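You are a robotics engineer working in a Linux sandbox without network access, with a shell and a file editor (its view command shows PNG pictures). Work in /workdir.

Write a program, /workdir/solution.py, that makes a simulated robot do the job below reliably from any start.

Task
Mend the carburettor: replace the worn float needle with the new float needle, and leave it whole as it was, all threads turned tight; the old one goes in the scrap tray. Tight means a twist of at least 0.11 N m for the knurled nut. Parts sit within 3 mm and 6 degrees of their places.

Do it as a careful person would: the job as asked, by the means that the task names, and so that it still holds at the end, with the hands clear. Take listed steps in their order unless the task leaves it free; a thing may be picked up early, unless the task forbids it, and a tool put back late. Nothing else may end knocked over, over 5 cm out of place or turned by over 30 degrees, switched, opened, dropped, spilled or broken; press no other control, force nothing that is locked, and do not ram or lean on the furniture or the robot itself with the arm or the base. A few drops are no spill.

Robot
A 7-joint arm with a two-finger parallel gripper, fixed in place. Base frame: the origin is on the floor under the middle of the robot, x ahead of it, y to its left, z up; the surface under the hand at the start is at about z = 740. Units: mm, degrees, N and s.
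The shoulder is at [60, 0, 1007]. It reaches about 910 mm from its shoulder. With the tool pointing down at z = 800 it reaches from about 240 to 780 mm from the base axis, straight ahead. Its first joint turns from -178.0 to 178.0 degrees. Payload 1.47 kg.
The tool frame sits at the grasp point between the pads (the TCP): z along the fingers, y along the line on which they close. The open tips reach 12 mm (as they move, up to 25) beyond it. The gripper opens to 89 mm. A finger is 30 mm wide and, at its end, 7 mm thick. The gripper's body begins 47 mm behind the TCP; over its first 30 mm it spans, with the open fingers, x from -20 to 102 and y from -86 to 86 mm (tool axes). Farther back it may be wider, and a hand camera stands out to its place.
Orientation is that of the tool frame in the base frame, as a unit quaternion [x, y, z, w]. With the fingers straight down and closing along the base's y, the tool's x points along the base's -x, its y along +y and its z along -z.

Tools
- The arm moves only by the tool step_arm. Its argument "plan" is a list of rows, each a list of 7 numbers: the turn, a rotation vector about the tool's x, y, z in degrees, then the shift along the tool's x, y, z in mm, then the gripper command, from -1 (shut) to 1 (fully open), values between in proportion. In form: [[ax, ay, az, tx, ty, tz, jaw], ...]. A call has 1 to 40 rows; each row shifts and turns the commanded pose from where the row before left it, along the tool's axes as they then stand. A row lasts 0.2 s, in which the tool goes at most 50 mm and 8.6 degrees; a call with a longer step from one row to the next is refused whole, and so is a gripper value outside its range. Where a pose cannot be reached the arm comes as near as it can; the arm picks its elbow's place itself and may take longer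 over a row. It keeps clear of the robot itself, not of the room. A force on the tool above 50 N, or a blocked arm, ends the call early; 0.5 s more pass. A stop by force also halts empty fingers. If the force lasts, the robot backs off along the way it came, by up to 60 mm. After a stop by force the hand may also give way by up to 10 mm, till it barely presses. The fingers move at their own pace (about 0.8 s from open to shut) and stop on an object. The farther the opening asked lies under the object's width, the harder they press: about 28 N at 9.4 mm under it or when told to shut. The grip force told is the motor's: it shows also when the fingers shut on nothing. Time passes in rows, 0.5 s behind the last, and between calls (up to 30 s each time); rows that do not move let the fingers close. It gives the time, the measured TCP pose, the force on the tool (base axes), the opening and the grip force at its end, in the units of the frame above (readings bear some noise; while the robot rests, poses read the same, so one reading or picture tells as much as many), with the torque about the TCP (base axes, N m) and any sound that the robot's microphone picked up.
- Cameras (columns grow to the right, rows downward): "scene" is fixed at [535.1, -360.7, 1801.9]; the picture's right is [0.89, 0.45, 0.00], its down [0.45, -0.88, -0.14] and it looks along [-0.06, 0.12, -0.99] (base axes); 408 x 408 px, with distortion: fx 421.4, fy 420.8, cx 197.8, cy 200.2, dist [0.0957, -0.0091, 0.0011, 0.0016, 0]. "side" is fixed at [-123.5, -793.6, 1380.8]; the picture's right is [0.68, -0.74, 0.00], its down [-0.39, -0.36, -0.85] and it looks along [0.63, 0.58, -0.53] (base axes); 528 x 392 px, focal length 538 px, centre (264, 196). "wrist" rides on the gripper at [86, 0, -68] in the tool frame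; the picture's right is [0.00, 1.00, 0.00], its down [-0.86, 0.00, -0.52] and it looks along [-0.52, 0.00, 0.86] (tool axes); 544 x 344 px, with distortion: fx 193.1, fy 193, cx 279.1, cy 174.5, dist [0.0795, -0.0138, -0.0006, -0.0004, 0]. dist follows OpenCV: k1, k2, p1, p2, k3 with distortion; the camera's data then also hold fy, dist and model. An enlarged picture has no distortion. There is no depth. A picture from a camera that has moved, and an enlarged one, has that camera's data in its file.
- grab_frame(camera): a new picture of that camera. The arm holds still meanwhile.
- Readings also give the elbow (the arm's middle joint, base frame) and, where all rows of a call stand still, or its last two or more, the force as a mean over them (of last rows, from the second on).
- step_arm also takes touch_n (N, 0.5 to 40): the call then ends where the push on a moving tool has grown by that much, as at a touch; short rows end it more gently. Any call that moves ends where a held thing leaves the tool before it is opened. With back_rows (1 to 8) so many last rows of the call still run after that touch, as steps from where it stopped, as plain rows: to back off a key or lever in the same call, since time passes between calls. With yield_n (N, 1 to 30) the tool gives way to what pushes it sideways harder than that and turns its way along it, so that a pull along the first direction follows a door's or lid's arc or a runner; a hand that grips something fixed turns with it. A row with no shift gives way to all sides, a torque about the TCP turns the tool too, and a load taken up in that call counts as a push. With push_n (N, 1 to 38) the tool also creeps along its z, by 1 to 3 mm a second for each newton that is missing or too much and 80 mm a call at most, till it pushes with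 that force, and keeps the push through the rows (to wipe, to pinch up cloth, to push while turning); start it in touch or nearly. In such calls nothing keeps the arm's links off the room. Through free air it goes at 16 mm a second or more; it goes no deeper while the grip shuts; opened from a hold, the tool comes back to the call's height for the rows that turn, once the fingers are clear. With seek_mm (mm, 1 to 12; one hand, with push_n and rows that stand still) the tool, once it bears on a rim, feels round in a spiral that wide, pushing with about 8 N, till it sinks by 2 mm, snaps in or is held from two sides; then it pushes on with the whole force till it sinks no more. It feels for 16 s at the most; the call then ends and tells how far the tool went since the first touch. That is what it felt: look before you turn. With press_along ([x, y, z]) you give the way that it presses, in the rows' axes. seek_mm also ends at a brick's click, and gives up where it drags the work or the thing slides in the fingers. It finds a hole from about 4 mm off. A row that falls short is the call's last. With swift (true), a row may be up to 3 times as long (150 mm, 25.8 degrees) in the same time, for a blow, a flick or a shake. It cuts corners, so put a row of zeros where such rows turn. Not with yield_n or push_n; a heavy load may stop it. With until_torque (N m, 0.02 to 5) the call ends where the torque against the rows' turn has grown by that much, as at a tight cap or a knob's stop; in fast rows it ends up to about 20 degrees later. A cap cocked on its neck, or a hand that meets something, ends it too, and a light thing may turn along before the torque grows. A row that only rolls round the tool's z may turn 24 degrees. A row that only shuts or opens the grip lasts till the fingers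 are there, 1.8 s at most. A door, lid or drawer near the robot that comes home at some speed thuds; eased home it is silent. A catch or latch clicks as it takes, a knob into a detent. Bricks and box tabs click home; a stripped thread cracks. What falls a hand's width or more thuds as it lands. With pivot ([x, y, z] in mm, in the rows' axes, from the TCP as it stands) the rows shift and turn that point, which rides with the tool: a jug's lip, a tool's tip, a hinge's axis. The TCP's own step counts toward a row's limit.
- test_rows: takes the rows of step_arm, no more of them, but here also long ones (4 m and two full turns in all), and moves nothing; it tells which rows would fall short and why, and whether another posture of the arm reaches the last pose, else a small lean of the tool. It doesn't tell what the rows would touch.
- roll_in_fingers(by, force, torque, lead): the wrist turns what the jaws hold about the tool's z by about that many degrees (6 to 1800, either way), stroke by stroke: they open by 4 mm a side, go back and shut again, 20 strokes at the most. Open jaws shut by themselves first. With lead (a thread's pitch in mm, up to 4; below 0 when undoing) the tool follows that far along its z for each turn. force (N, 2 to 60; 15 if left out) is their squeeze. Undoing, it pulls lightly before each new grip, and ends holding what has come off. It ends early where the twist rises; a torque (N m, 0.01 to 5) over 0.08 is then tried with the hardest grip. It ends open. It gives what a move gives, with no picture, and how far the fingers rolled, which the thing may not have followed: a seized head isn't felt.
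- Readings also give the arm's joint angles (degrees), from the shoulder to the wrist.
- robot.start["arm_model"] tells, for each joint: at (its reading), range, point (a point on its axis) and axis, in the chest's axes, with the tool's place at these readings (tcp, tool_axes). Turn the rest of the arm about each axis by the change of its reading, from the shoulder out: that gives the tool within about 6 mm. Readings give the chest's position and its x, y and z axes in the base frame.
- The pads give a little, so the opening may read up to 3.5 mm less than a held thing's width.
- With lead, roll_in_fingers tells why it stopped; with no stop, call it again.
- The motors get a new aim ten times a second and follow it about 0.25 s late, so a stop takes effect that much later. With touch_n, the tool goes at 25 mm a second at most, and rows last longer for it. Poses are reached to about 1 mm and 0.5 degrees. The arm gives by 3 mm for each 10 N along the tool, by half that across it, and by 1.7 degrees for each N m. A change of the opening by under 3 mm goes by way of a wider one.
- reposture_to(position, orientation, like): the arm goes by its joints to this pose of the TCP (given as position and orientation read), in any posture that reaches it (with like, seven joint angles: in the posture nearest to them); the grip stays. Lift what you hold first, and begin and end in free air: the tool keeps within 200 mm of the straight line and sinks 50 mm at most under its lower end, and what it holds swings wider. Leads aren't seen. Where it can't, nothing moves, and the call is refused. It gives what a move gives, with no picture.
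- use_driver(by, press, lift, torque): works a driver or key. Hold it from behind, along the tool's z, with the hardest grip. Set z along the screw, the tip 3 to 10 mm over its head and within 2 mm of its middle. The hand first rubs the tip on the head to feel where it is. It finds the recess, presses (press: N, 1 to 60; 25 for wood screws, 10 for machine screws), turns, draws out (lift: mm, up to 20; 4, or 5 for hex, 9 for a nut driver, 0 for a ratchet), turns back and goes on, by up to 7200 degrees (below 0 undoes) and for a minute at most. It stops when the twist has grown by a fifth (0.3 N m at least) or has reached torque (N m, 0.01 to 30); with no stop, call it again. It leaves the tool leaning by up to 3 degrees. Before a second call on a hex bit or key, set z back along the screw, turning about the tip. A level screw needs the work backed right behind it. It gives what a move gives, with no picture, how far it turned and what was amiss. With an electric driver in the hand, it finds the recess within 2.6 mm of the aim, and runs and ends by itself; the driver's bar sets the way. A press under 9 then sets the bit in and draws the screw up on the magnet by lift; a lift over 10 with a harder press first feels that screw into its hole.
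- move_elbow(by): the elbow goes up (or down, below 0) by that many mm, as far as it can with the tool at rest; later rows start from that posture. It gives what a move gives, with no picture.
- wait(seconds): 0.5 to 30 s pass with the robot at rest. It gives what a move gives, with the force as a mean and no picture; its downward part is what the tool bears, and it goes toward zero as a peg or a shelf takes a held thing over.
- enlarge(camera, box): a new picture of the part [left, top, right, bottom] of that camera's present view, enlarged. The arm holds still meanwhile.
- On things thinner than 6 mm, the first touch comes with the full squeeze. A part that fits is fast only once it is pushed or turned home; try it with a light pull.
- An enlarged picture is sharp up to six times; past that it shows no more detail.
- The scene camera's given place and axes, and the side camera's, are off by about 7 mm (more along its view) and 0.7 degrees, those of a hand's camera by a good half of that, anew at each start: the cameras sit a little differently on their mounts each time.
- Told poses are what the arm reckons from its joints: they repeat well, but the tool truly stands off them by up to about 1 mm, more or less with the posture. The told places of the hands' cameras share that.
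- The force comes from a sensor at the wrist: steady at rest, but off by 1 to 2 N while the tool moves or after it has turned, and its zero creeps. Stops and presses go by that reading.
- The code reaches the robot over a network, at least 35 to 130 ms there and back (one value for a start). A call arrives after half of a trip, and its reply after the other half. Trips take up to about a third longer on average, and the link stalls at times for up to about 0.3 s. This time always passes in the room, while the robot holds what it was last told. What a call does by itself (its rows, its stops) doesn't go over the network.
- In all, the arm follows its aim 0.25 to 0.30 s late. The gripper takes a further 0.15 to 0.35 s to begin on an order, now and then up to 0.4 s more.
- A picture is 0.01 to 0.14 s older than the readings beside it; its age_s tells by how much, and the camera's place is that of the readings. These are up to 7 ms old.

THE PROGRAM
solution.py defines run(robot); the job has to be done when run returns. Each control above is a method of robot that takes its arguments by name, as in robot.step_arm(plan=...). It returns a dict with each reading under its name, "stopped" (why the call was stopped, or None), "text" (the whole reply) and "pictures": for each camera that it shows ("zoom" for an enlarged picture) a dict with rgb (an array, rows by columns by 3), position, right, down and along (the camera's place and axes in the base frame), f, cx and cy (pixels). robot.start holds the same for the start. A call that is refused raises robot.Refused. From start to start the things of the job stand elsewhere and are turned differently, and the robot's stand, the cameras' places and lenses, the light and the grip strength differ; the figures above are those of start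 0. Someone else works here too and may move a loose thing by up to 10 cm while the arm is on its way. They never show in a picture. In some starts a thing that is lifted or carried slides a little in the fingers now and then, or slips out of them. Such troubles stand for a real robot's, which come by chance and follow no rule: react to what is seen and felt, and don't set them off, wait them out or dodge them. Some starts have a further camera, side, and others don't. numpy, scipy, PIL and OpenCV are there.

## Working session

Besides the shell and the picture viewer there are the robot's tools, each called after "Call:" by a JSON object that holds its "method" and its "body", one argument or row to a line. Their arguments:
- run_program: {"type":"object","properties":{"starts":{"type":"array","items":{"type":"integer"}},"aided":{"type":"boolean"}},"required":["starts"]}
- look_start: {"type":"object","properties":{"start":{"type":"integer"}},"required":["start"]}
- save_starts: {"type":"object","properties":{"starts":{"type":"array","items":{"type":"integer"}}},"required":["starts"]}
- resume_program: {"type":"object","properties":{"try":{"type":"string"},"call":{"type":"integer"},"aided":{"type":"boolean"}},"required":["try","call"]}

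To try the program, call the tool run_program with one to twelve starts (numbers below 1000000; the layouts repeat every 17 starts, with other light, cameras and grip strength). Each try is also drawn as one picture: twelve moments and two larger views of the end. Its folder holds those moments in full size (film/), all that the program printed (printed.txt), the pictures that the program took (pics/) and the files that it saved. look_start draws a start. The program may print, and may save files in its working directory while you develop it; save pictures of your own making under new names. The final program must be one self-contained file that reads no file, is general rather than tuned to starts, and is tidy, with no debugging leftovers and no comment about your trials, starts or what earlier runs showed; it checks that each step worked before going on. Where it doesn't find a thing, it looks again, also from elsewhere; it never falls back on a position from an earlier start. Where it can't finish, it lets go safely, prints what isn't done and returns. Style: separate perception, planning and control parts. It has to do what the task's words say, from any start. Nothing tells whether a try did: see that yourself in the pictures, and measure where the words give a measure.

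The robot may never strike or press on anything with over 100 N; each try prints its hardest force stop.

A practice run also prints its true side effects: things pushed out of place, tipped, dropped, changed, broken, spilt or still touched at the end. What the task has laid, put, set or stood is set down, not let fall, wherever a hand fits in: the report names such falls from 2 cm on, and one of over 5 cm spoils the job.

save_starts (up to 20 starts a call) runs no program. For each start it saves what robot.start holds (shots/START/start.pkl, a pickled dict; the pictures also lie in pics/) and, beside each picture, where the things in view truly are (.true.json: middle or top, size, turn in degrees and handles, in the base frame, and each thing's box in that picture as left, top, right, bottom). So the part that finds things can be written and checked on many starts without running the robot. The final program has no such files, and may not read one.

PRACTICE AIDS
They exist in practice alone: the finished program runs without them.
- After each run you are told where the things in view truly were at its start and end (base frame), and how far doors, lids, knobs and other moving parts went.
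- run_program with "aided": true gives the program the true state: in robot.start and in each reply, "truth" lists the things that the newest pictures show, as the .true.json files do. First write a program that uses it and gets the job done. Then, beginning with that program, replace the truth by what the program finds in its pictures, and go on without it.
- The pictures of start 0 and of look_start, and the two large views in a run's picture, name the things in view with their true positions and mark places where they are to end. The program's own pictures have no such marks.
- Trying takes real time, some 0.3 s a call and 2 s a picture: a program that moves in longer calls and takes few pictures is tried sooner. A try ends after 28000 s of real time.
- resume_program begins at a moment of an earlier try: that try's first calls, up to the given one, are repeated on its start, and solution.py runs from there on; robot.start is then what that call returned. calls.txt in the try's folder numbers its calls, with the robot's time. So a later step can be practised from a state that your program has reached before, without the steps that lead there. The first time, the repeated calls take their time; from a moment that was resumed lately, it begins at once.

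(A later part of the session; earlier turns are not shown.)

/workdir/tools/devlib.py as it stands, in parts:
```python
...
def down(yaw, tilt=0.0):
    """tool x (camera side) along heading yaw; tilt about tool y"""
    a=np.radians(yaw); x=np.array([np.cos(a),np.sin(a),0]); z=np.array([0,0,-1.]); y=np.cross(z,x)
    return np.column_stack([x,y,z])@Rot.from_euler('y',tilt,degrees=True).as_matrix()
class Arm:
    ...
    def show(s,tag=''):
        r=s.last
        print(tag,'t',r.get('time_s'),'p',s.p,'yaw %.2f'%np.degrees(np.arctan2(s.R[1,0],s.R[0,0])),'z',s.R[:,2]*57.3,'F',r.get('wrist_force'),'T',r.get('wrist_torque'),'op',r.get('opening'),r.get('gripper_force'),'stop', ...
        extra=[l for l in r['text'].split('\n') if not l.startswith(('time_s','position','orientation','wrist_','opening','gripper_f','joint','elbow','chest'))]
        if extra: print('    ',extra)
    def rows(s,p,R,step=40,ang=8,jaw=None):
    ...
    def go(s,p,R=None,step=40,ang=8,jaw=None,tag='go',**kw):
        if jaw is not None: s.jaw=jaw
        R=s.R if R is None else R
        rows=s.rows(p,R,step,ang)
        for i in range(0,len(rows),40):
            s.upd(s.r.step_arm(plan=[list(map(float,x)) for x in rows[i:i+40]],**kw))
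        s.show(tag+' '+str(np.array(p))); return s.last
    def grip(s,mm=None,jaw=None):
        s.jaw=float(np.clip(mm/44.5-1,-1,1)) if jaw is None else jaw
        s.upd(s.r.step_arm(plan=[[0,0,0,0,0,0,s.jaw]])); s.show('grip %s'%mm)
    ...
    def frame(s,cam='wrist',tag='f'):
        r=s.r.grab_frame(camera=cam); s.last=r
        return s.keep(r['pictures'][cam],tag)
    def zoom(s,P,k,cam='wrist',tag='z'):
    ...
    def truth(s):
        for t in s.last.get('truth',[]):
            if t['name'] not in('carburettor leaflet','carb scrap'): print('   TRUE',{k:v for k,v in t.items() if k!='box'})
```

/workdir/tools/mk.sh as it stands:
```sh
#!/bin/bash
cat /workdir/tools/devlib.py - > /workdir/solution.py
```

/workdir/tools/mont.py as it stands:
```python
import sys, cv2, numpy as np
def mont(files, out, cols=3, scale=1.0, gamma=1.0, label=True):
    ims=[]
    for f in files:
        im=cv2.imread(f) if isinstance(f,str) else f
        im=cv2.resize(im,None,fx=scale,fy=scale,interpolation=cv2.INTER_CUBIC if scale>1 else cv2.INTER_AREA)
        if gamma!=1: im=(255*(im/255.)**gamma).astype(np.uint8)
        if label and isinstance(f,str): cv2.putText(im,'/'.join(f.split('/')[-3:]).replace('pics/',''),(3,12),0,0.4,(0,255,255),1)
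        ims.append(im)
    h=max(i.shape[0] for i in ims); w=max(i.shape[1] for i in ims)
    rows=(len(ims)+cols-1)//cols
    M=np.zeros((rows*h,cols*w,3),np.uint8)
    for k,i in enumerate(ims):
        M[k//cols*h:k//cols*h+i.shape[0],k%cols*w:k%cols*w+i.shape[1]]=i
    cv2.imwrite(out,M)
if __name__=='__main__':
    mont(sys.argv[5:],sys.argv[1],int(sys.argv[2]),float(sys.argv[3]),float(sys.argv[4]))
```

```bash
cd /workdir; cat runs/004_start0/calls.txt | tail -3; sed -i "s/if t\['name'\] not in('carburettor leaflet','carb scrap')/if t['name'] not in('carburettor leaflet','carb scrap','scrap tray','needle block')/; s/print('   TRUE',{k:v for k,v in t.items() if k!='box'})/print('   TRUE',t['name'],t.get('centre'),t['size'],t['yaw'],t.get('tilt'),t.get('foot_top_z'),{k:v for k,v in t.items() if k not in ('box','name','centre','size','yaw','tilt','foot_top_z')})/" tools/devlib.py
tools/mk.sh <<'EOF'
def run(robot):
    a=Arm(robot,jaw=-0.7)
    N=np.array([455,-135,854.])
    a.go([340,-60,910],down(180))
    a.go([340,-60,780],down(180))
    a.go([340,-60,755],down(180),step=2,touch_n=3)
    a.grip(40); a.zoom([340,-60,745],3); a.truth()
    a.go([340,-60,930],down(180),jaw=1)
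    a.go([455,-135,930],down(180))
    a.zoom(N,3)
    a.go([455,-135,845],down(180),step=20)
    a.grip(62)
    a.frame(); a.zoom(N-[0,0,25],6,'side')
    a.go([455,-135,905],down(180),step=5)
    a.frame(); a.truth(); a.zoom(N-[0,0,25],6,'side')
    a.go([340,-150,905],down(180))
    a.go([340,-150,790],down(180))
    a.go([340,-150,760],down(180),step=2,touch_n=3)
    a.grip(89); a.frame(); a.truth()
    a.go([340,-150,900],down(180))
    C=np.array([455,-135,822.])
    a.zoom(C,6,'side'); a.zoom(C,6,'scene')
    for yaw in (180,120,90,240,270):
        a.go([455,-135,875],down(yaw)); a.zoom(C,3)
    a.truth()
    a.go([455,-135,875],down(180))
    a.go([520,-135,875],down(180,-25)); a.zoom(C,3)
EOF
```

```text
24 180.9 s enlarge
25 181.1 s grab_frame
26 181.2 s enlarge
```

Call:
{"method": "resume_program", "body": {
  "try": "004_start0",
  "call": 26,
  "aided": true
}}

```text
start 0: the program ran to its end; ended at 220 s after 39 calls; force stops 0; side effects: none; picture: runs/005_start0/film.png
truly, at the start (base frame, mm): new float needle middle [550.0, 105.0, 750.0], turned -127.0 degrees; float chamber middle [455.0, -135.0, 829.0], turned -90.0 degrees; knurled nut middle [455.0, -135.0, 854.0], turned -90.0 degrees; carb scrap top [550.0, -158.0, 744.0], turned -91.0 degrees; scrap tray middle [550.0, -158.0, 752.0], turned -91.0 degrees; needle block middle [505.0, 35.0, 750.0], turned -90.0 degrees; carburettor leaflet middle [585.0, -465.0, 873.0], turned -93.0 degrees
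truly, at the end (base frame, mm): new float needle middle [550.0, 105.0, 750.0], turned -127.0 degrees; twin float middle [455.0, -136.0, 824.0], turned -90.0 degrees; float chamber middle [340.0, -150.0, 757.0], turned -90.0 degrees; knurled nut middle [340.0, -60.0, 747.0], turned 88.0 degrees; worn float needle middle [455.0, -151.0, 822.0], turned -90.0 degrees; carb scrap top [550.0, -158.0, 744.0], turned -91.0 degrees; scrap tray middle [550.0, -158.0, 752.0], turned -91.0 degrees; needle block middle [505.0, 35.0, 750.0], turned -90.0 degrees; carburettor leaflet middle [585.0, -465.0, 873.0], turned -93.0 degrees
-57.3 ] F [0.0, 0.0, -0.1] T [0.0, 0.0, -0.01] op 88.3 0.0 stop None pics []
     ['mean force: [-0.13, -0.01, -0.07]']
   TRUE new float needle [550.0, 105.0, 750.0] [7.0, 7.0, 20.0] -127.0 0 [740.0, 760.0] {}
   TRUE twin float [455.0, -136.0, 824.0] [51.0, 45.0, 24.0] -90.0 0 [812.0, 836.0] {}
   TRUE float chamber [340.0, -150.0, 757.0] [70.0, 58.0, 35.0] -90.0 0 [740.0, 775.0] {}
   TRUE knurled nut [340.0, -60.0, 747.0] [22.0, 22.0, 14.0] 88.0 0 [740.0, 754.0] {}
   TRUE worn float needle [455.0, -151.0, 822.0] [7.0, 7.0, 20.0] -90.0 0 [812.0, 832.0] {}
go [ 340 -150  900] t 206.4 p [ 340.  -148.6  899.7] yaw -179.89 z [  0.    0.  -57.3] F [0.2, 0.0, 0.0] T [0.0, 0.02, -0.01] op 88.3 0.0 stop None pics []
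go [ 455 -135  875] t 208.2 p [ 455.2 -136.4  875.1] yaw 179.54 z [ -0.35  -0.34 -57.3 ] F [0.1, -0.2, 0.3] T [0.03, -0.02, -0.01] op 88.3 0.1 stop None pics []
go [ 455 -135  875] t 210.6 p [ 454.6 -133.9  874.5] yaw 119.84 z [  0.26  -0.02 -57.3 ] F [0.0, 0.1, 0.1] T [-0.05, 0.01, -0.05] op 88.3 0.0 stop None pics []
go [ 455 -135  875] t 212.1 p [ 455.6 -135.8  875. ] yaw 90.32 z [  0.08   0.08 -57.3 ] F [0.0, -0.2, 0.1] T [-0.04, -0.01, -0.06] op 88.3 0.1 stop None pics []
go [ 455 -135  875] t 216.1 p [ 455.1 -135.   875.1] yaw -149.62 z [  0.25  -0.05 -57.3 ] F [-0.1, 0.5, -0.3] T [-0.04, -0.03, 0.02] op 88.3 0.1 stop None pics []
     ['out of reach, approached as far as the arm can: row 16 (row 16: joint 7 at its end (1 is at the shoulder); short by 0.0 mm and 6.0 degrees)']
go [ 455 -135  875] t 217.0 p [ 455.2 -135.   874.9] yaw -149.15 z [  0.19   0.17 -57.3 ] F [-0.3, 0.1, -0.2] T [0.0, -0.03, 0.02] op 88.3 0.0 stop None pics []
     ['out of reach, approached as far as the arm can: row 1 (row 1: joint 7 at its end (1 is at the shoulder); short by 0.0 mm and 7.0 degrees)']
   TRUE twin float [455.0, -136.0, 824.0] [51.0, 45.0, 24.0] -90.0 0 [812.0, 836.0] {}
   TRUE float chamber [340.0, -150.0, 757.0] [70.0, 58.0, 35.0] -90.0 0 [740.0, 775.0] {}
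   TRUE knurled nut [340.0, -60.0, 747.0] [22.0, 22.0, 14.0] 88.0 0 [740.0, 754.0] {}
   TRUE worn float needle [455.0, -151.0, 822.0] [7.0, 7.0, 20.0] -90.0 0 [812.0, 832.0] {}
go [ 455 -135  875] t 218.6 p [ 454.7 -135.   874.8] yaw 180.00 z [ -0.34  -0.46 -57.3 ] F [0.1, -0.1, 0.0] T [0.01, 0.02, 0.0] op 88.3 0.0 stop None pics []
go [ 520 -135  875] t 220.0 p [ 520.4 -134.1  875.6] yaw -179.99 z [ 24.05   0.47 -52.  ] F [-0.1, 0.4, 0.0] T [-0.05, -0.01, -0.04] op 88.3 0.1 stop None pics []
```

```bash
cd /workdir; grep -v -e TRUE -e 'mean force' runs/005_start0/printed.txt | head -14 | cut -c1-200; ls runs/005_start0/d*.png; python3 tools/mont.py v/a.png 3 1.2 0.8 runs/005_start0/d0[4-9]*.png runs/005_start0/d1[0-4]*.png
```

```text
go [340 -60 910] t 183.2 p [339.6 -60.2 909.7] yaw -179.89 z [ -0.     0.23 -57.3 ] F [0.1, 0.3, -0.1] T [-0.03, 0.01, 0.0] op 22.1 27.6 stop None pics []
go [340 -60 780] t 184.7 p [340.2 -60.9 780.5] yaw 179.89 z [  0.23  -0.11 -57.3 ] F [0.0, 0.2, -0.7] T [-0.02, -0.01, 0.0] op 22.1 28.0 stop None pics []
go [340 -60 755] t 187.2 p [340.3 -60.1 765.8] yaw 179.89 z [  0.23  -0.23 -57.3 ] F [0.3, 0.6, 0.6] T [-0.06, 0.0, 0.0] op 22.1 27.9 stop stopped in row 9: the force on the tool changed by as much as
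     ["stopped in row 9: the force on the tool changed by as much as was asked; the commanded pose now lies on the row's line, as far along as the tool got"]
grip 40 t 188.6 p [340.4 -60.1 765.7] yaw 179.88 z [ -0.34  -0.34 -57.3 ] F [0.1, 0.0, -0.1] T [0.0, 0.01, 0.0] op 40.0 0.0 stop None pics []
go [340 -60 930] t 190.6 p [338.9 -60.6 930.5] yaw -179.89 z [  0.46   0.   -57.3 ] F [0.0, -0.3, 0.1] T [0.03, 0.01, -0.01] op 88.8 0.0 stop None pics []
go [ 455 -135  930] t 192.0 p [ 455.9 -134.6  929.6] yaw -179.88 z [ -0.34   0.34 -57.3 ] F [0.0, -0.1, 0.0] T [0.02, -0.01, -0.01] op 88.8 0.1 stop None pics []
go [ 455 -135  845] t 193.7 p [ 454.8 -134.6  844.3] yaw -179.89 z [ -0.23  -0.11 -57.3 ] F [0.0, 0.0, 0.1] T [0.01, 0.0, 0.0] op 88.8 0.1 stop None pics []
grip 62 t 195.2 p [ 454.8 -134.8  844.4] yaw -179.89 z [ -0.11  -0.11 -57.3 ] F [-0.2, 0.2, 0.3] T [-0.01, 0.0, -0.01] op 69.9 20.7 stop None pics []
go [ 455 -135  905] t 198.7 p [ 454.3 -135.   905.8] yaw -179.89 z [ -0.11  -0.11 -57.3 ] F [-0.2, -0.1, -1.1] T [0.02, -0.04, 0.0] op 69.9 20.7 stop None pics []
go [ 340 -150  905] t 200.3 p [ 340.5 -149.5  904.1] yaw 179.77 z [  0.23   0.11 -57.3 ] F [0.2, 0.0, -0.5] T [0.01, 0.02, -0.01] op 69.9 20.6 stop None pics []
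go [ 340 -150  790] t 201.6 p [ 339.3 -150.6  789.6] yaw -179.89 z [  0.    -0.46 -57.3 ] F [-0.1, -0.2, -0.9] T [0.02, 0.0, 0.0] op 69.9 21.4 stop None pics []
go [ 340 -150  760] t 203.7 p [ 339.8 -150.1  779. ] yaw -179.89 z [  0.11   0.34 -57.3 ] F [-0.3, -0.1, -0.1] T [-0.06, -0.04, 0.0] op 69.9 20.9 stop stopped in row 8: the force on the tool changed b
     ["stopped in row 8: the force on the tool changed by as much as was asked; the commanded pose now lies on the row's line, as far along as the tool got"]
runs/005_start0/d00_z.png
runs/005_start0/d01_z.png
runs/005_start0/d02_f.png
runs/005_start0/d03_z.png
runs/005_start0/d04_f.png
runs/005_start0/d05_z.png
runs/005_start0/d06_f.png
runs/005_start0/d07_z.png
runs/005_start0/d08_z.png
runs/005_start0/d09_z.png
runs/005_start0/d10_z.png
runs/005_start0/d11_z.png
runs/005_start0/d12_z.png
runs/005_start0/d13_z.png
runs/005_start0/d14_z.png
```

View /workdir/v/a.png

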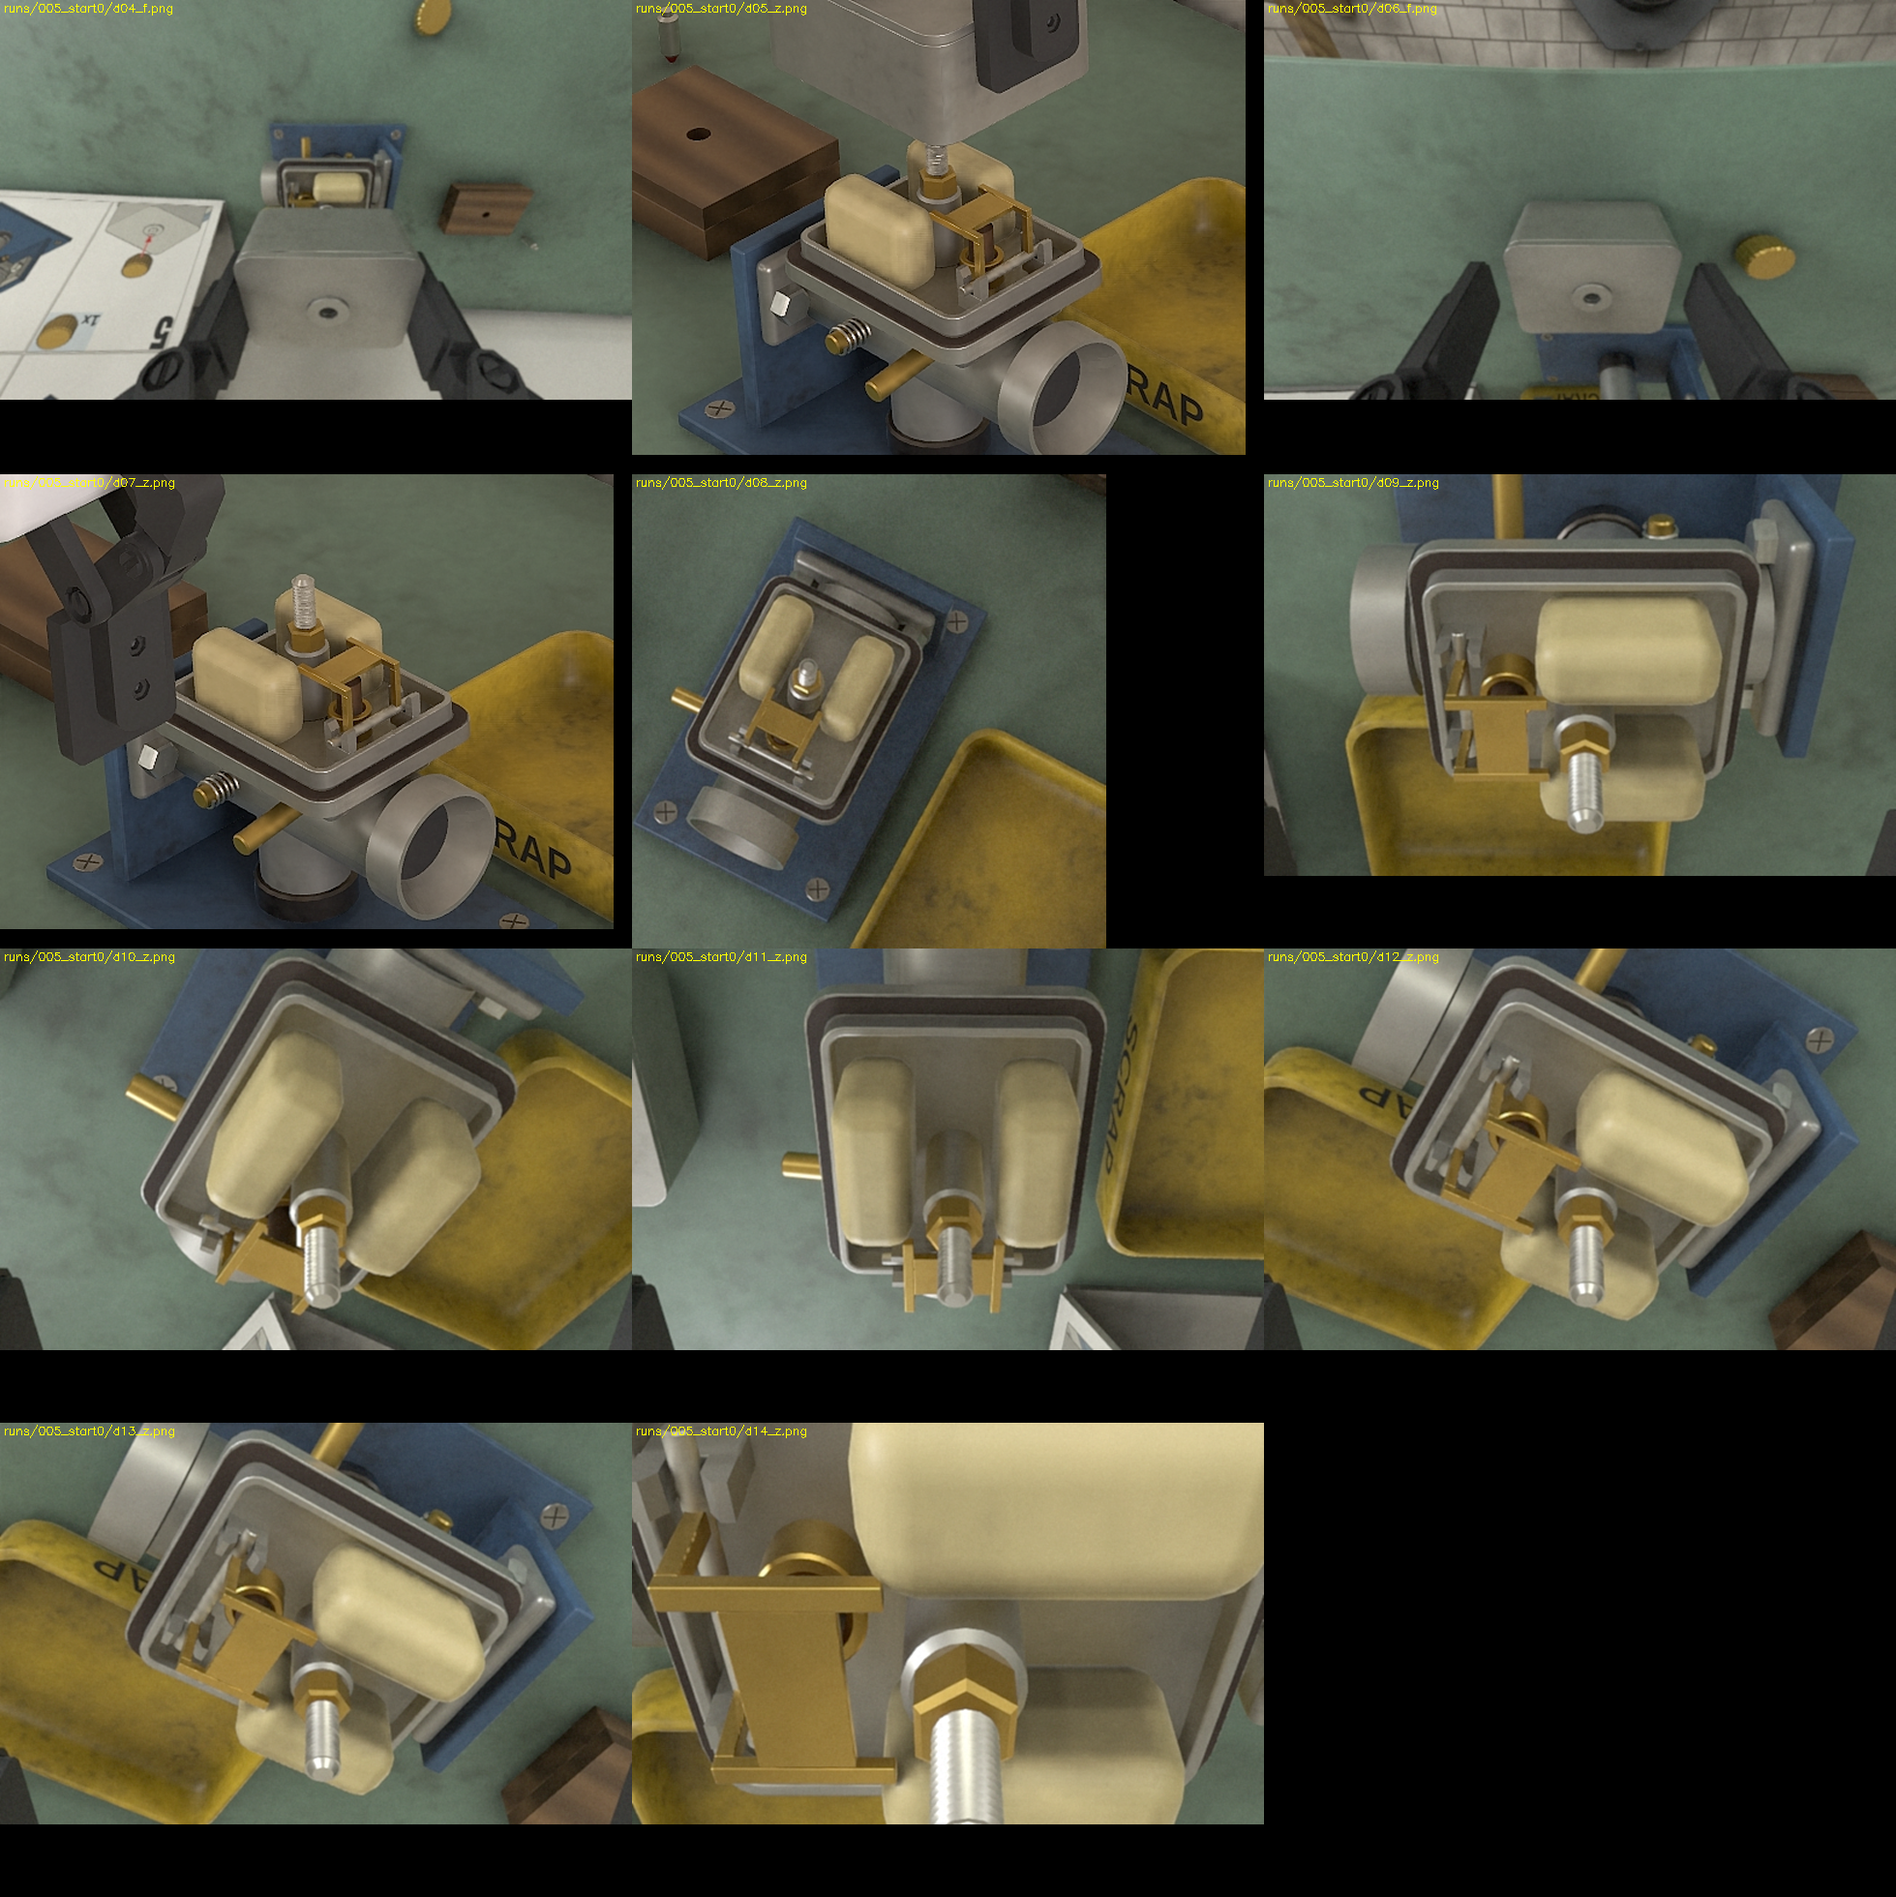

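```bash
cd /workdir; grep TRUE runs/005_start0/printed.txt | grep chamber; cat runs/005_start0/calls.txt | tail -14 | tr '\n' ';'; python3 tools/mont.py v/a.png 3 1.0 0.8 runs/005_start0/d0[2-4]*.png
tools/mk.sh <<'EOF'
def run(robot):
    a=Arm(robot,jaw=1)
    C=np.array([455,-135,822.])
    a.go([455,-135,900],down(180))
    a.go([455,-135,900],down(0.1),jaw=60/44.5-1)
    a.go([455,-135,900],down(-90))
    a.go([455,-130,880],down(-90)); a.zoom(C,3); a.zoom([455,-155,822],6)
    a.go([455,-130,846],down(-90),step=10)
    a.zoom(C,3); a.zoom(C,6,'side')
    a.grip(40)
    a.zoom(C,3); a.truth()
    a.go([455,-130,862],down(-90),step=2)
    a.zoom(C,3); a.zoom(C,6,'side'); a.truth()
    a.go([455,-130,900],down(-90),step=5)
    a.zoom(a.p-[0,0,22],3); a.zoom(C+[0,0,30],5,'side'); a.truth()
    a.go([340,20,900],down(-90))
    a.go([340,20,790],down(-90)); a.truth()
    a.go([340,20,760],down(-90),step=2,touch_n=3)
    a.zoom(a.p-[0,0,22],3); a.truth()
    a.grip(60)
    a.zoom(a.p-[0,0,22],3); a.zoom(a.p-[0,0,22],6,'side'); a.truth()
    a.go([340,20,900],down(-90)); a.zoom([340,20,750],6,'side')
    a.go([455,-151,900],down(-90))
    a.go([455,-151,865],down(-90)); a.zoom([455,-151,822],5); a.zoom(C,6,'side'); a.zoom(C,6,'scene')
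    a.go([455,-151,875],down(0)); a.zoom([455,-151,822],5)
    a.go([390,-151,865],down(0)); a.zoom([455,-151,822],3)
    a.truth()
EOF
```

```text
   TRUE float chamber [455.0, -135.0, 829.0] [70.0, 58.0, 35.0] -90.0 0 [812.0, 847.0] {}
   TRUE float chamber [455.0, -135.0, 891.0] [70.0, 58.0, 35.0] -90.0 0 [874.0, 909.0] {}
   TRUE float chamber [340.0, -150.0, 757.0] [70.0, 58.0, 35.0] -90.0 0 [740.0, 775.0] {}
   TRUE float chamber [340.0, -150.0, 757.0] [70.0, 58.0, 35.0] -90.0 0 [740.0, 775.0] {}
52 207.0 s enlarge;53 208.2 s step_arm;54 208.3 s enlarge;55 210.6 s step_arm;56 210.7 s enlarge;57 212.1 s step_arm;58 212.2 s enlarge;59 216.1 s step_arm;60 216.2 s enlarge;61 217.0 s step_arm;62 217.1 s enlarge;63 218.6 s step_arm;64 220.0 s step_arm;65 220.1 s enlarge;
```

View /workdir/v/a.png

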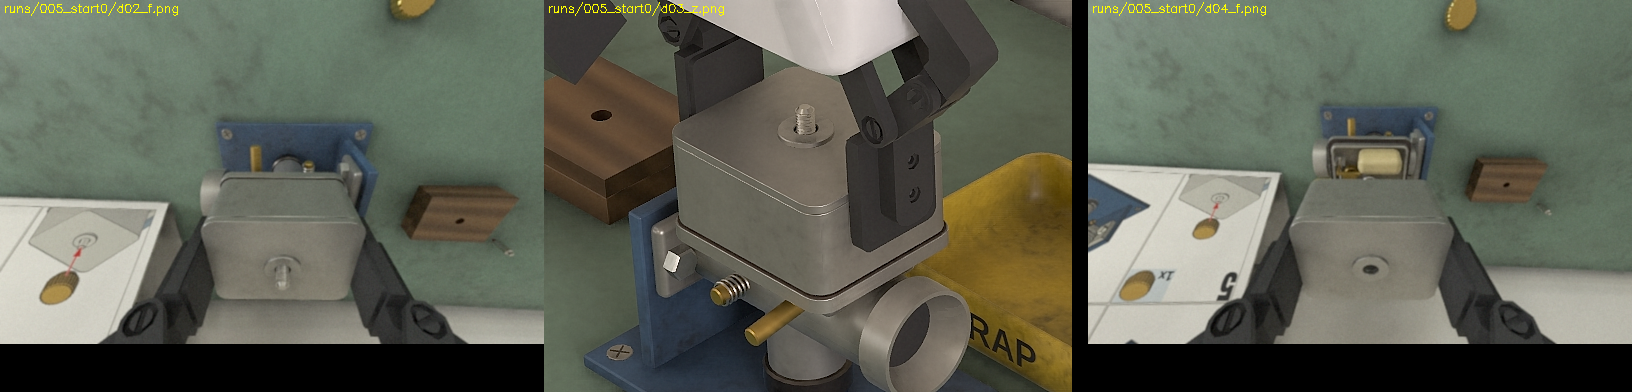

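Call:
{"method": "resume_program", "body": {
  "try": "005_start0",
  "call": 63,
  "aided": true
}}

```text
start 0: the program ran to its end; ended at 263 s after 40 calls; force stops 0; side effects: none; picture: runs/006_start0/film.png
truly, at the start (base frame, mm): new float needle middle [550.0, 105.0, 750.0], turned -127.0 degrees; float chamber middle [455.0, -135.0, 829.0], turned -90.0 degrees; knurled nut middle [455.0, -135.0, 854.0], turned -90.0 degrees; carb scrap top [550.0, -158.0, 744.0], turned -91.0 degrees; scrap tray middle [550.0, -158.0, 752.0], turned -91.0 degrees; needle block middle [505.0, 35.0, 750.0], turned -90.0 degrees; carburettor leaflet middle [585.0, -465.0, 873.0], turned -93.0 degrees
truly, at the end (base frame, mm): new float needle middle [550.0, 105.0, 750.0], turned -127.0 degrees; twin float middle [455.0, -136.0, 824.0], turned -90.0 degrees; float chamber middle [343.0, -149.0, 757.0], turned -90.0 degrees; knurled nut middle [340.0, -60.0, 747.0], turned 88.0 degrees; carb scrap top [550.0, -158.0, 744.0], turned -91.0 degrees; needle block middle [505.0, 35.0, 750.0], turned -90.0 degrees; scrap tray middle [550.0, -158.0, 752.0], turned -91.0 degrees
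[455.0, -136.0, 824.0] [51.0, 45.0, 24.0] -90.0 0 [812.0, 836.0] {}
   TRUE float chamber [343.0, -149.0, 757.0] [70.0, 58.0, 35.0] -90.0 0 [740.0, 775.0] {}
   TRUE knurled nut [340.0, -60.0, 747.0] [22.0, 22.0, 14.0] 88.0 0 [740.0, 754.0] {}
grip 60 t 258.0 p [363.9  48.9 815.1] yaw -113.86 z [ -4.12  -5.   -56.93] F [-0.1, -0.2, 0.0] T [0.03, -0.02, 0.01] op 59.6 0.0 stop None pics []
     ['mean force: [-0.05, -0.04, -0.11]']
   TRUE twin float [455.0, -136.0, 824.0] [51.0, 45.0, 24.0] -90.0 0 [812.0, 836.0] {}
   TRUE float chamber [343.0, -149.0, 757.0] [70.0, 58.0, 35.0] -90.0 0 [740.0, 775.0] {}
   TRUE knurled nut [340.0, -60.0, 747.0] [22.0, 22.0, 14.0] 88.0 0 [740.0, 754.0] {}
go [340  20 900] t 259.1 p [363.9  48.9 815.1] yaw -113.86 z [ -4.12  -5.   -56.93] F [0.0, 0.0, -0.1] T [0.01, -0.01, 0.01] op 59.6 0.1 stop None pics []
     ['out of reach, approached as far as the arm can: row 1 (row 1: joint 2, 7 at its end (1 is at the shoulder); short by 23.0 mm and 6.0 degrees)']
go [ 455 -151  900] t 260.0 p [364.2  48.  816.7] yaw -113.87 z [ -3.97  -5.44 -56.9 ] F [-0.1, 0.1, -0.2] T [-0.02, -0.02, 0.01] op 59.6 0.0 stop None pics []
     ['out of reach, approached as far as the arm can: row 1 (row 1: joint 2, 7 at its end (1 is at the shoulder); short by 38.0 mm and 4.0 degrees)']
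go [ 455 -151  865] t 260.9 p [364.7  47.3 817.6] yaw -113.87 z [ -4.    -5.6  -56.89] F [0.0, 0.0, 0.0] T [0.01, 0.01, 0.01] op 59.6 0.0 stop None pics []
     ['out of reach, approached as far as the arm can: row 1 (row 1: joint 2, 7 at its end (1 is at the shoulder); short by 37.0 mm and 4.0 degrees)']
go [ 455 -151  875] t 262.1 p [364.6  47.2 818.6] yaw -113.87 z [ -4.    -5.6  -56.89] F [0.2, 0.2, -0.1] T [-0.02, 0.03, 0.0] op 59.6 0.0 stop None pics []
     ['out of reach, approached as far as the arm can: row 1 (row 1: joint 2, 7 at its end (1 is at the shoulder); short by 15.0 mm and 7.0 degrees)']
go [ 390 -151  865] t 263.1 p [363.3  47.8 819.4] yaw -113.37 z [ -3.81  -5.65 -56.89] F [0.1, 0.1, 0.0] T [-0.01, 0.01, 0.01] op 59.6 0.1 stop None pics []
     ['out of reach, approached as far as the arm can: row 1 (row 1: joint 2, 7 at its end (1 is at the shoulder); short by 14.0 mm and 7.0 degrees)']
   TRUE twin float [455.0, -136.0, 824.0] [51.0, 45.0, 24.0] -90.0 0 [812.0, 836.0] {}
   TRUE float chamber [343.0, -149.0, 757.0] [70.0, 58.0, 35.0] -90.0 0 [740.0, 775.0] {}
   TRUE knurled nut [340.0, -60.0, 747.0] [22.0, 22.0, 14.0] 88.0 0 [740.0, 754.0] {}
```

```bash
cd /workdir; R=$(ls -d runs/* | tail -1); grep -v -e 'mean force' -e 'TRUE float ch' -e 'TRUE knur' -e 'TRUE new' $R/printed.txt | head -22 | cut -c1-180; python3 tools/mont.py v/a.png 4 0.9 0.8 $R/d*.png
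```

```text
go [ 455 -135  900] t 218.9 p [ 454.6 -134.7  899.9] yaw -179.54 z [ -0.46  -0.   -57.3 ] F [0.1, -0.1, -0.2] T [0.03, 0.02, -0.01] op 88.3 0.1 stop None pics []
go [ 455 -135  900] t 220.7 p [ 454.9 -134.6  900.1] yaw -147.95 z [  0.02   0.36 -57.3 ] F [-0.2, -0.3, -0.1] T [0.06, -0.02, 0.02] op 59.6 0.0 stop None pics []
     ['out of reach, approached as far as the arm can: row 5 (row 5: joint 2, 7 at its end (1 is at the shoulder); short by 0.0 mm and 7.0 degrees)']
go [ 455 -135  900] t 221.5 p [ 454.9 -134.7  900.1] yaw -147.95 z [ -0.06   0.22 -57.3 ] F [-0.2, 0.0, -0.3] T [0.03, -0.02, 0.02] op 59.6 0.0 stop None pics []
     ['out of reach, approached as far as the arm can: row 1 (row 1: joint 2, 7 at its end (1 is at the shoulder); short by 0.0 mm and 7.0 degrees)']
go [ 455 -130  880] t 222.3 p [ 454.9 -134.7  900.1] yaw -147.95 z [ -0.06   0.22 -57.3 ] F [-0.2, -0.1, 0.0] T [0.04, -0.02, 0.02] op 59.6 0.0 stop None pics []
     ['out of reach, approached as far as the arm can: row 1 (row 1: joint 2, 7 at its end (1 is at the shoulder); short by 3.0 mm and 7.0 degrees)']
go [ 455 -130  846] t 223.4 p [ 454.9 -134.7  900.1] yaw -147.95 z [ -0.06   0.22 -57.3 ] F [-0.4, -0.3, -0.2] T [0.08, -0.06, 0.02] op 59.6 0.1 stop None pics []
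     ['out of reach, approached as far as the arm can: row 1 (row 1: joint 2, 7 at its end (1 is at the shoulder); short by 7.0 mm and 7.0 degrees)']
grip 40 t 225.1 p [ 454.9 -134.7  900.1] yaw -147.95 z [ -0.06   0.22 -57.3 ] F [-0.4, 0.1, -0.3] T [0.02, -0.06, 0.02] op 39.6 0.0 stop None pics []
   TRUE twin float [455.0, -136.0, 824.0] [51.0, 45.0, 24.0] -90.0 0 [812.0, 836.0] {}
   TRUE worn float needle [455.0, -151.0, 822.0] [7.0, 7.0, 20.0] -90.0 0 [812.0, 832.0] {}
go [ 455 -130  862] t 229.8 p [ 449.1 -117.8  900.5] yaw -144.36 z [ -1.31  -0.42 -57.28] F [0.0, -0.2, -0.5] T [0.06, 0.0, 0.02] op 39.6 0.0 stop None pics []
   TRUE twin float [455.0, -136.0, 824.0] [51.0, 45.0, 24.0] -90.0 0 [812.0, 836.0] {}
   TRUE worn float needle [455.0, -151.0, 822.0] [7.0, 7.0, 20.0] -90.0 0 [812.0, 832.0] {}
go [ 455 -130  900] t 230.9 p [ 448.7 -117.1  900.5] yaw -143.89 z [ -1.31  -0.43 -57.28] F [0.1, -0.1, -0.1] T [0.04, 0.02, 0.02] op 39.6 0.1 stop None pics []
     ['out of reach, approached as far as the arm can: row 1 (row 1: joint 2, 7 at its end (1 is at the shoulder); short by 3.0 mm and 8.0 degrees)']
   TRUE twin float [455.0, -136.0, 824.0] [51.0, 45.0, 24.0] -90.0 0 [812.0, 836.0] {}
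   TRUE worn float needle [455.0, -151.0, 822.0] [7.0, 7.0, 20.0] -90.0 0 [812.0, 832.0] {}
go [340  20 900] t 232.0 p [ 445.5 -111.9  901.6] yaw -142.91 z [ -1.3   -0.44 -57.28] F [0.0, -0.1, -0.1] T [0.04, 0.0, 0.03] op 39.6 0.0 stop None pics []
     ['out of reach, approached as far as the arm can: row 1 (row 1: joint 2, 7 at its end (1 is at the shoulder); short by 20.0 mm and 7.0 degrees)']
go [340  20 790] t 232.8 p [ 443.1 -108.2  900.4] yaw -142.44 z [ -1.3   -0.44 -57.28] F [0.0, -0.3, -0.2] T [0.08, 0.01, 0.03] op 39.6 0.0 stop None pics []
```

View /workdir/v/a.png

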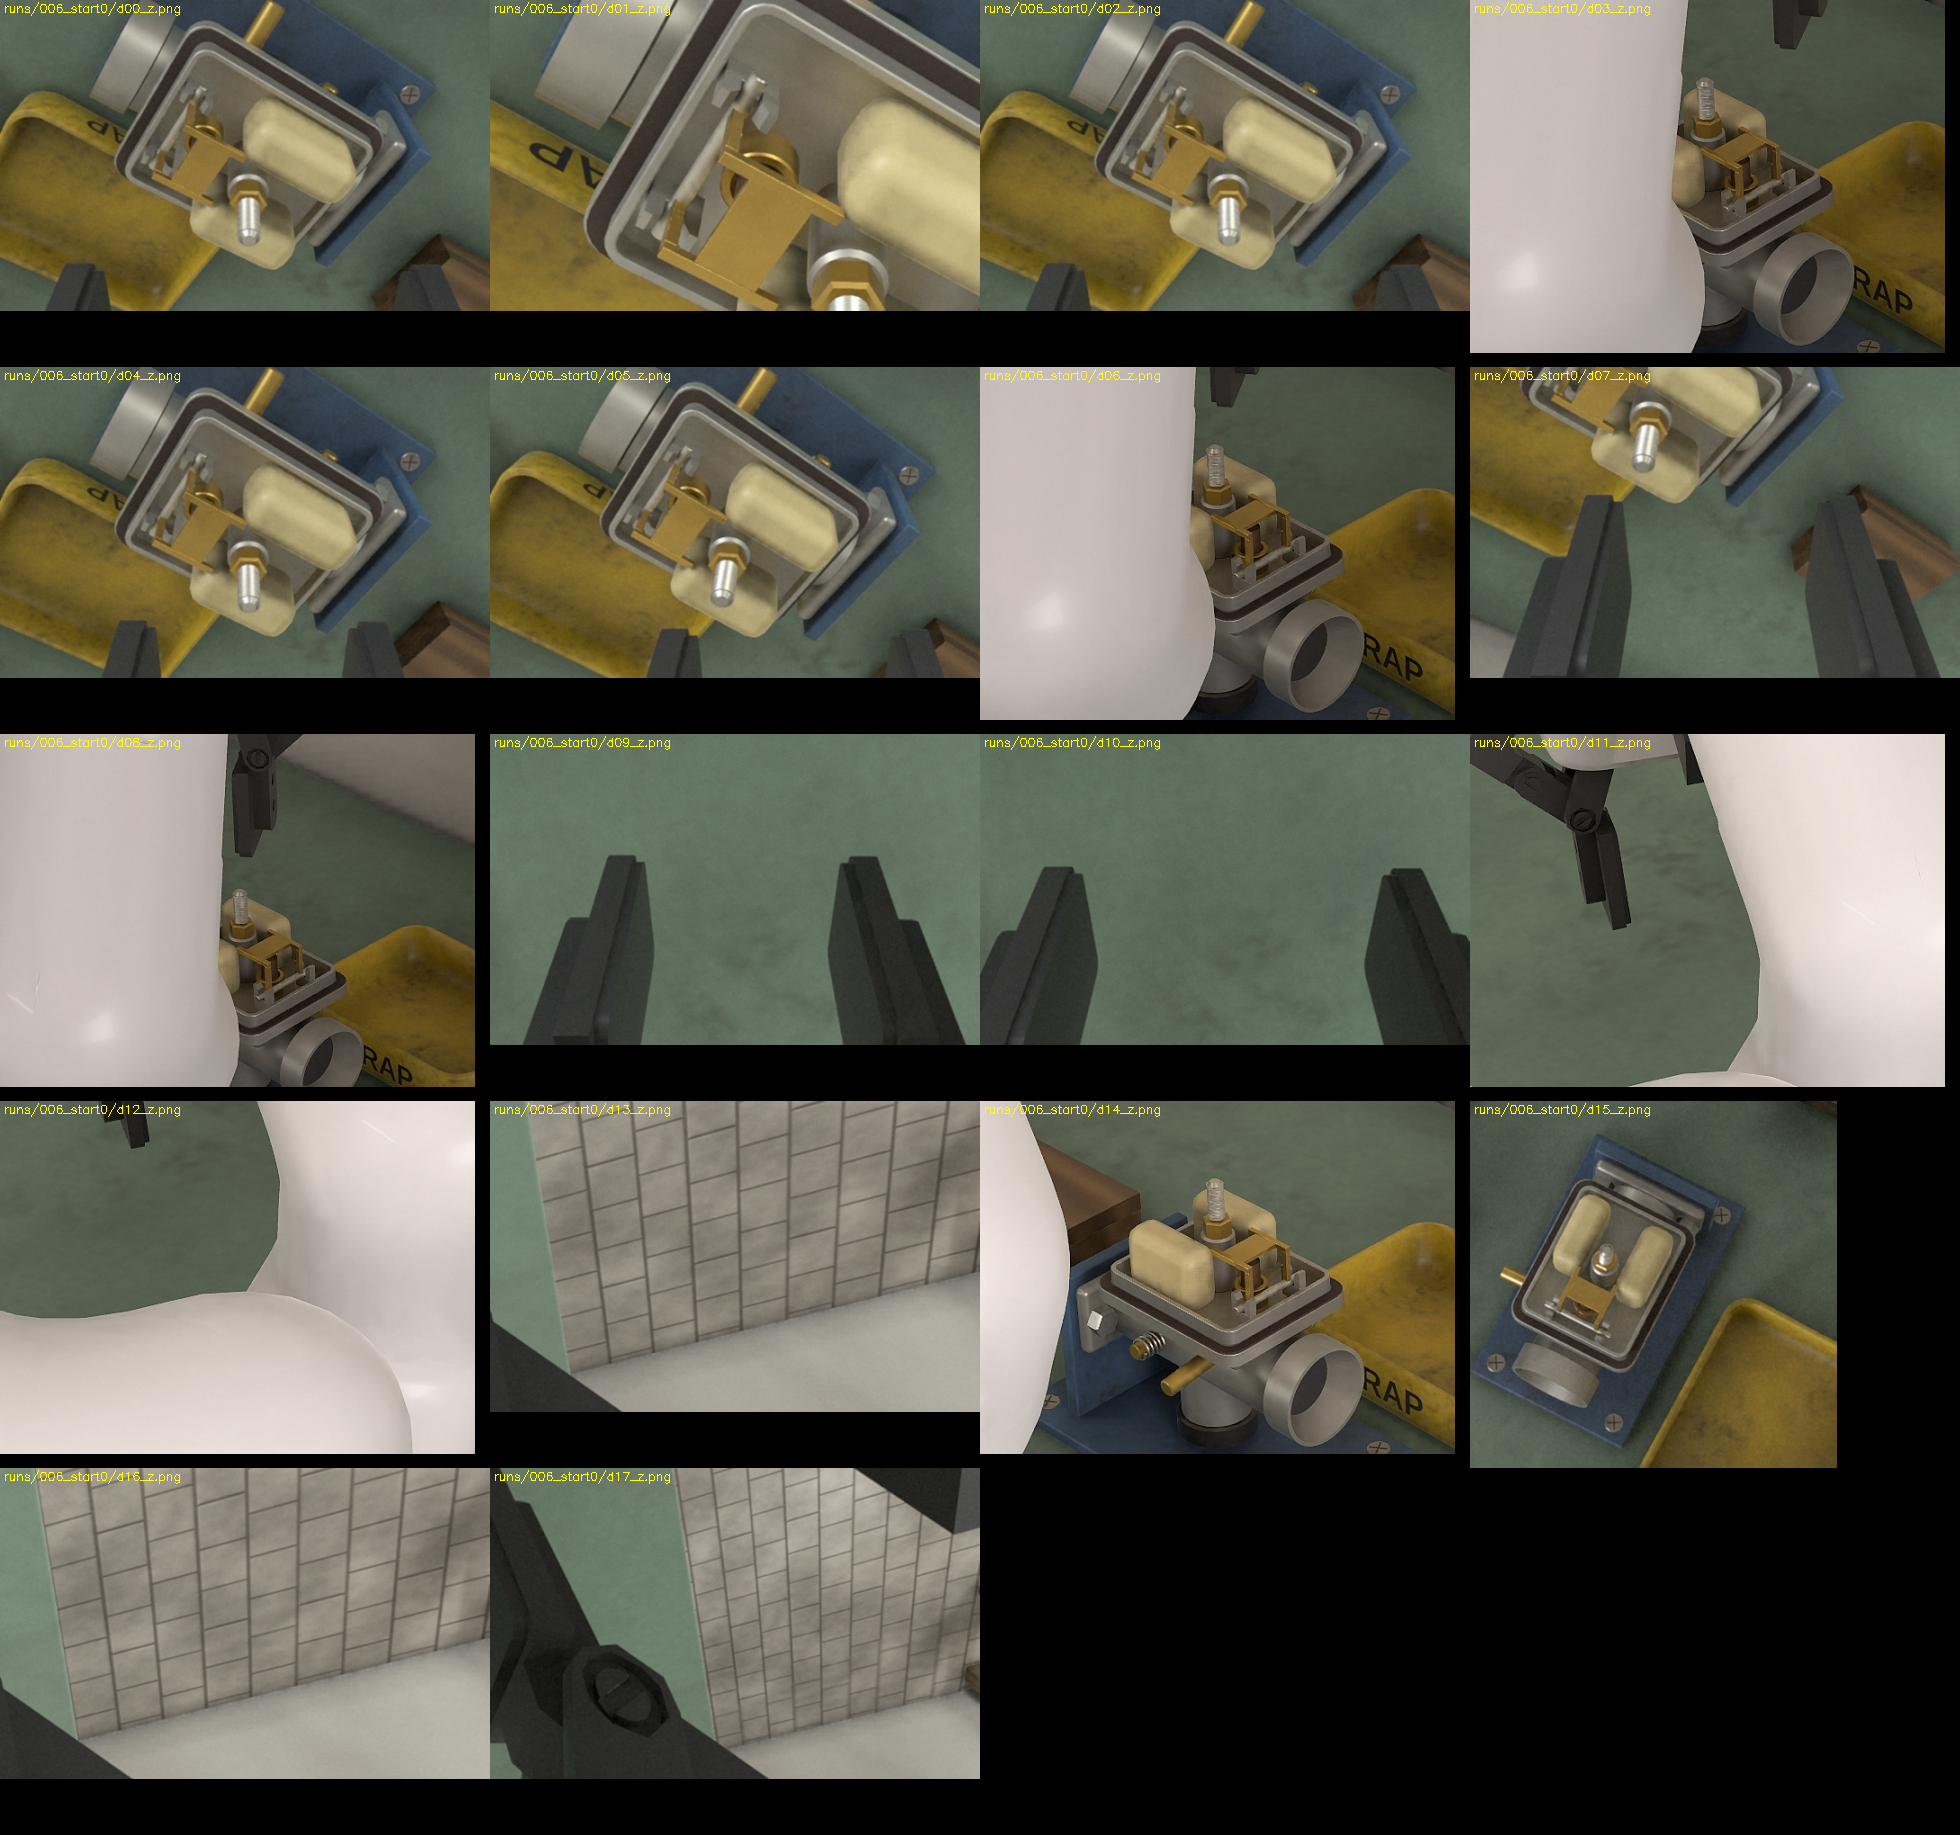

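```bash
cd /workdir; cat runs/005_start0/calls.txt | sed -n 27,52p | tr '\n' ';'
python3 - <<'EOF'
s=open('tools/devlib.py').read()
s=s.replace("    def grip(s,","""    def yaw(s,p,yaw,**kw):
        az=np.degrees(np.arctan2(s.p[1],s.p[0]-60)); y0=np.degrees(np.arctan2(s.R[1,0],s.R[0,0])); j7=s.st['joint angles'][6]
        az1=np.degrees(np.arctan2(p[1],p[0]-60)); j1=(yaw-az1+180)%360-180
        d=(yaw-y0+180)%360-180; d+=360*round(((j1-j7)-d)/360)
        if abs(d)>170: s.go((s.p+np.array(p))/2,down(y0+d/2),**kw)
        s.go(p,down(yaw),**kw); print('   J',s.st['joint angles'],s.st['elbow'])
    def grip(s,""")
s=s.replace("if extra: print('    ',extra)","extra=[l for l in extra if not l.startswith('mean force')]\n        if extra: print('    ',extra)\n        if 'out of reach' in r['text']: raise SystemExit")
s=s.replace("'stop',r['stopped'],'pics',list(r.get('pictures',{})))","'STOP' if r['stopped'] else '')")
open('tools/devlib.py','w').write(s)
EOF
tools/mk.sh <<'EOF'
def run(robot):
    a=Arm(robot,jaw=62/44.5-1)
    C=np.array([455,-135,822.])
    a.frame(); a.truth()
    a.go([340,-150,760],down(180),step=2,touch_n=3); a.frame(); a.truth()
    a.go([340,-150,765],down(180),step=1,touch_n=5); a.frame(); a.truth()
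    a.grip(89)
    a.go([340,-150,900],down(180))
    a.jaw=60/44.5-1
    a.yaw([455,-135,900],-90)
    a.go([455,-130,880],down(-90)); a.zoom(C,3); a.zoom([455,-155,822],6)
    a.go([455,-130,846],down(-90),step=10)
    a.zoom(C,3); a.zoom(C,6,'side')
    a.grip(40)
    a.zoom(C,3); a.truth()
    a.go([455,-130,862],down(-90),step=2)
    a.zoom(C,3); a.zoom(C,6,'side'); a.truth()
    a.go([455,-130,900],down(-90),step=5)
    a.zoom(a.p-[0,0,22],3); a.zoom(C+[0,0,30],5,'side'); a.truth()
    a.go([340,40,900],down(-90))
    a.go([340,40,790],down(-90)); a.truth()
    a.go([340,40,760],down(-90),step=2,touch_n=3)
    a.zoom(a.p-[0,0,22],3); a.truth()
    a.grip(60)
    a.zoom(a.p-[0,0,22],3); a.zoom(a.p-[0,0,22],6,'side'); a.truth()
    a.go([340,40,900],down(-90)); a.zoom([340,40,750],6,'side')
    a.go([455,-151,900],down(-90))
    a.go([455,-151,865],down(-90)); a.zoom([455,-151,822],5); a.zoom(C,6,'side'); a.zoom(C,6,'scene')
    a.go([455,-151,875],down(0)); a.zoom([455,-151,822],5)
    a.go([390,-151,875],down(0)); a.zoom([455,-151,822],3)
    a.truth()
EOF
```

```text
27 183.2 s step_arm;28 184.7 s step_arm;29 187.2 s step_arm;30 188.6 s step_arm;31 188.7 s grab_frame;32 188.9 s enlarge;33 190.6 s step_arm;34 192.0 s step_arm;35 192.1 s enlarge;36 193.7 s step_arm;37 195.2 s step_arm;38 195.2 s grab_frame;39 195.4 s grab_frame;40 195.5 s enlarge;41 198.7 s step_arm;42 198.8 s grab_frame;43 198.9 s enlarge;44 200.3 s step_arm;45 201.6 s step_arm;46 203.7 s step_arm;47 204.9 s step_arm;48 205.0 s grab_frame;49 206.4 s step_arm;50 206.8 s enlarge;51 206.9 s grab_frame;52 207.0 s enlarge;
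```

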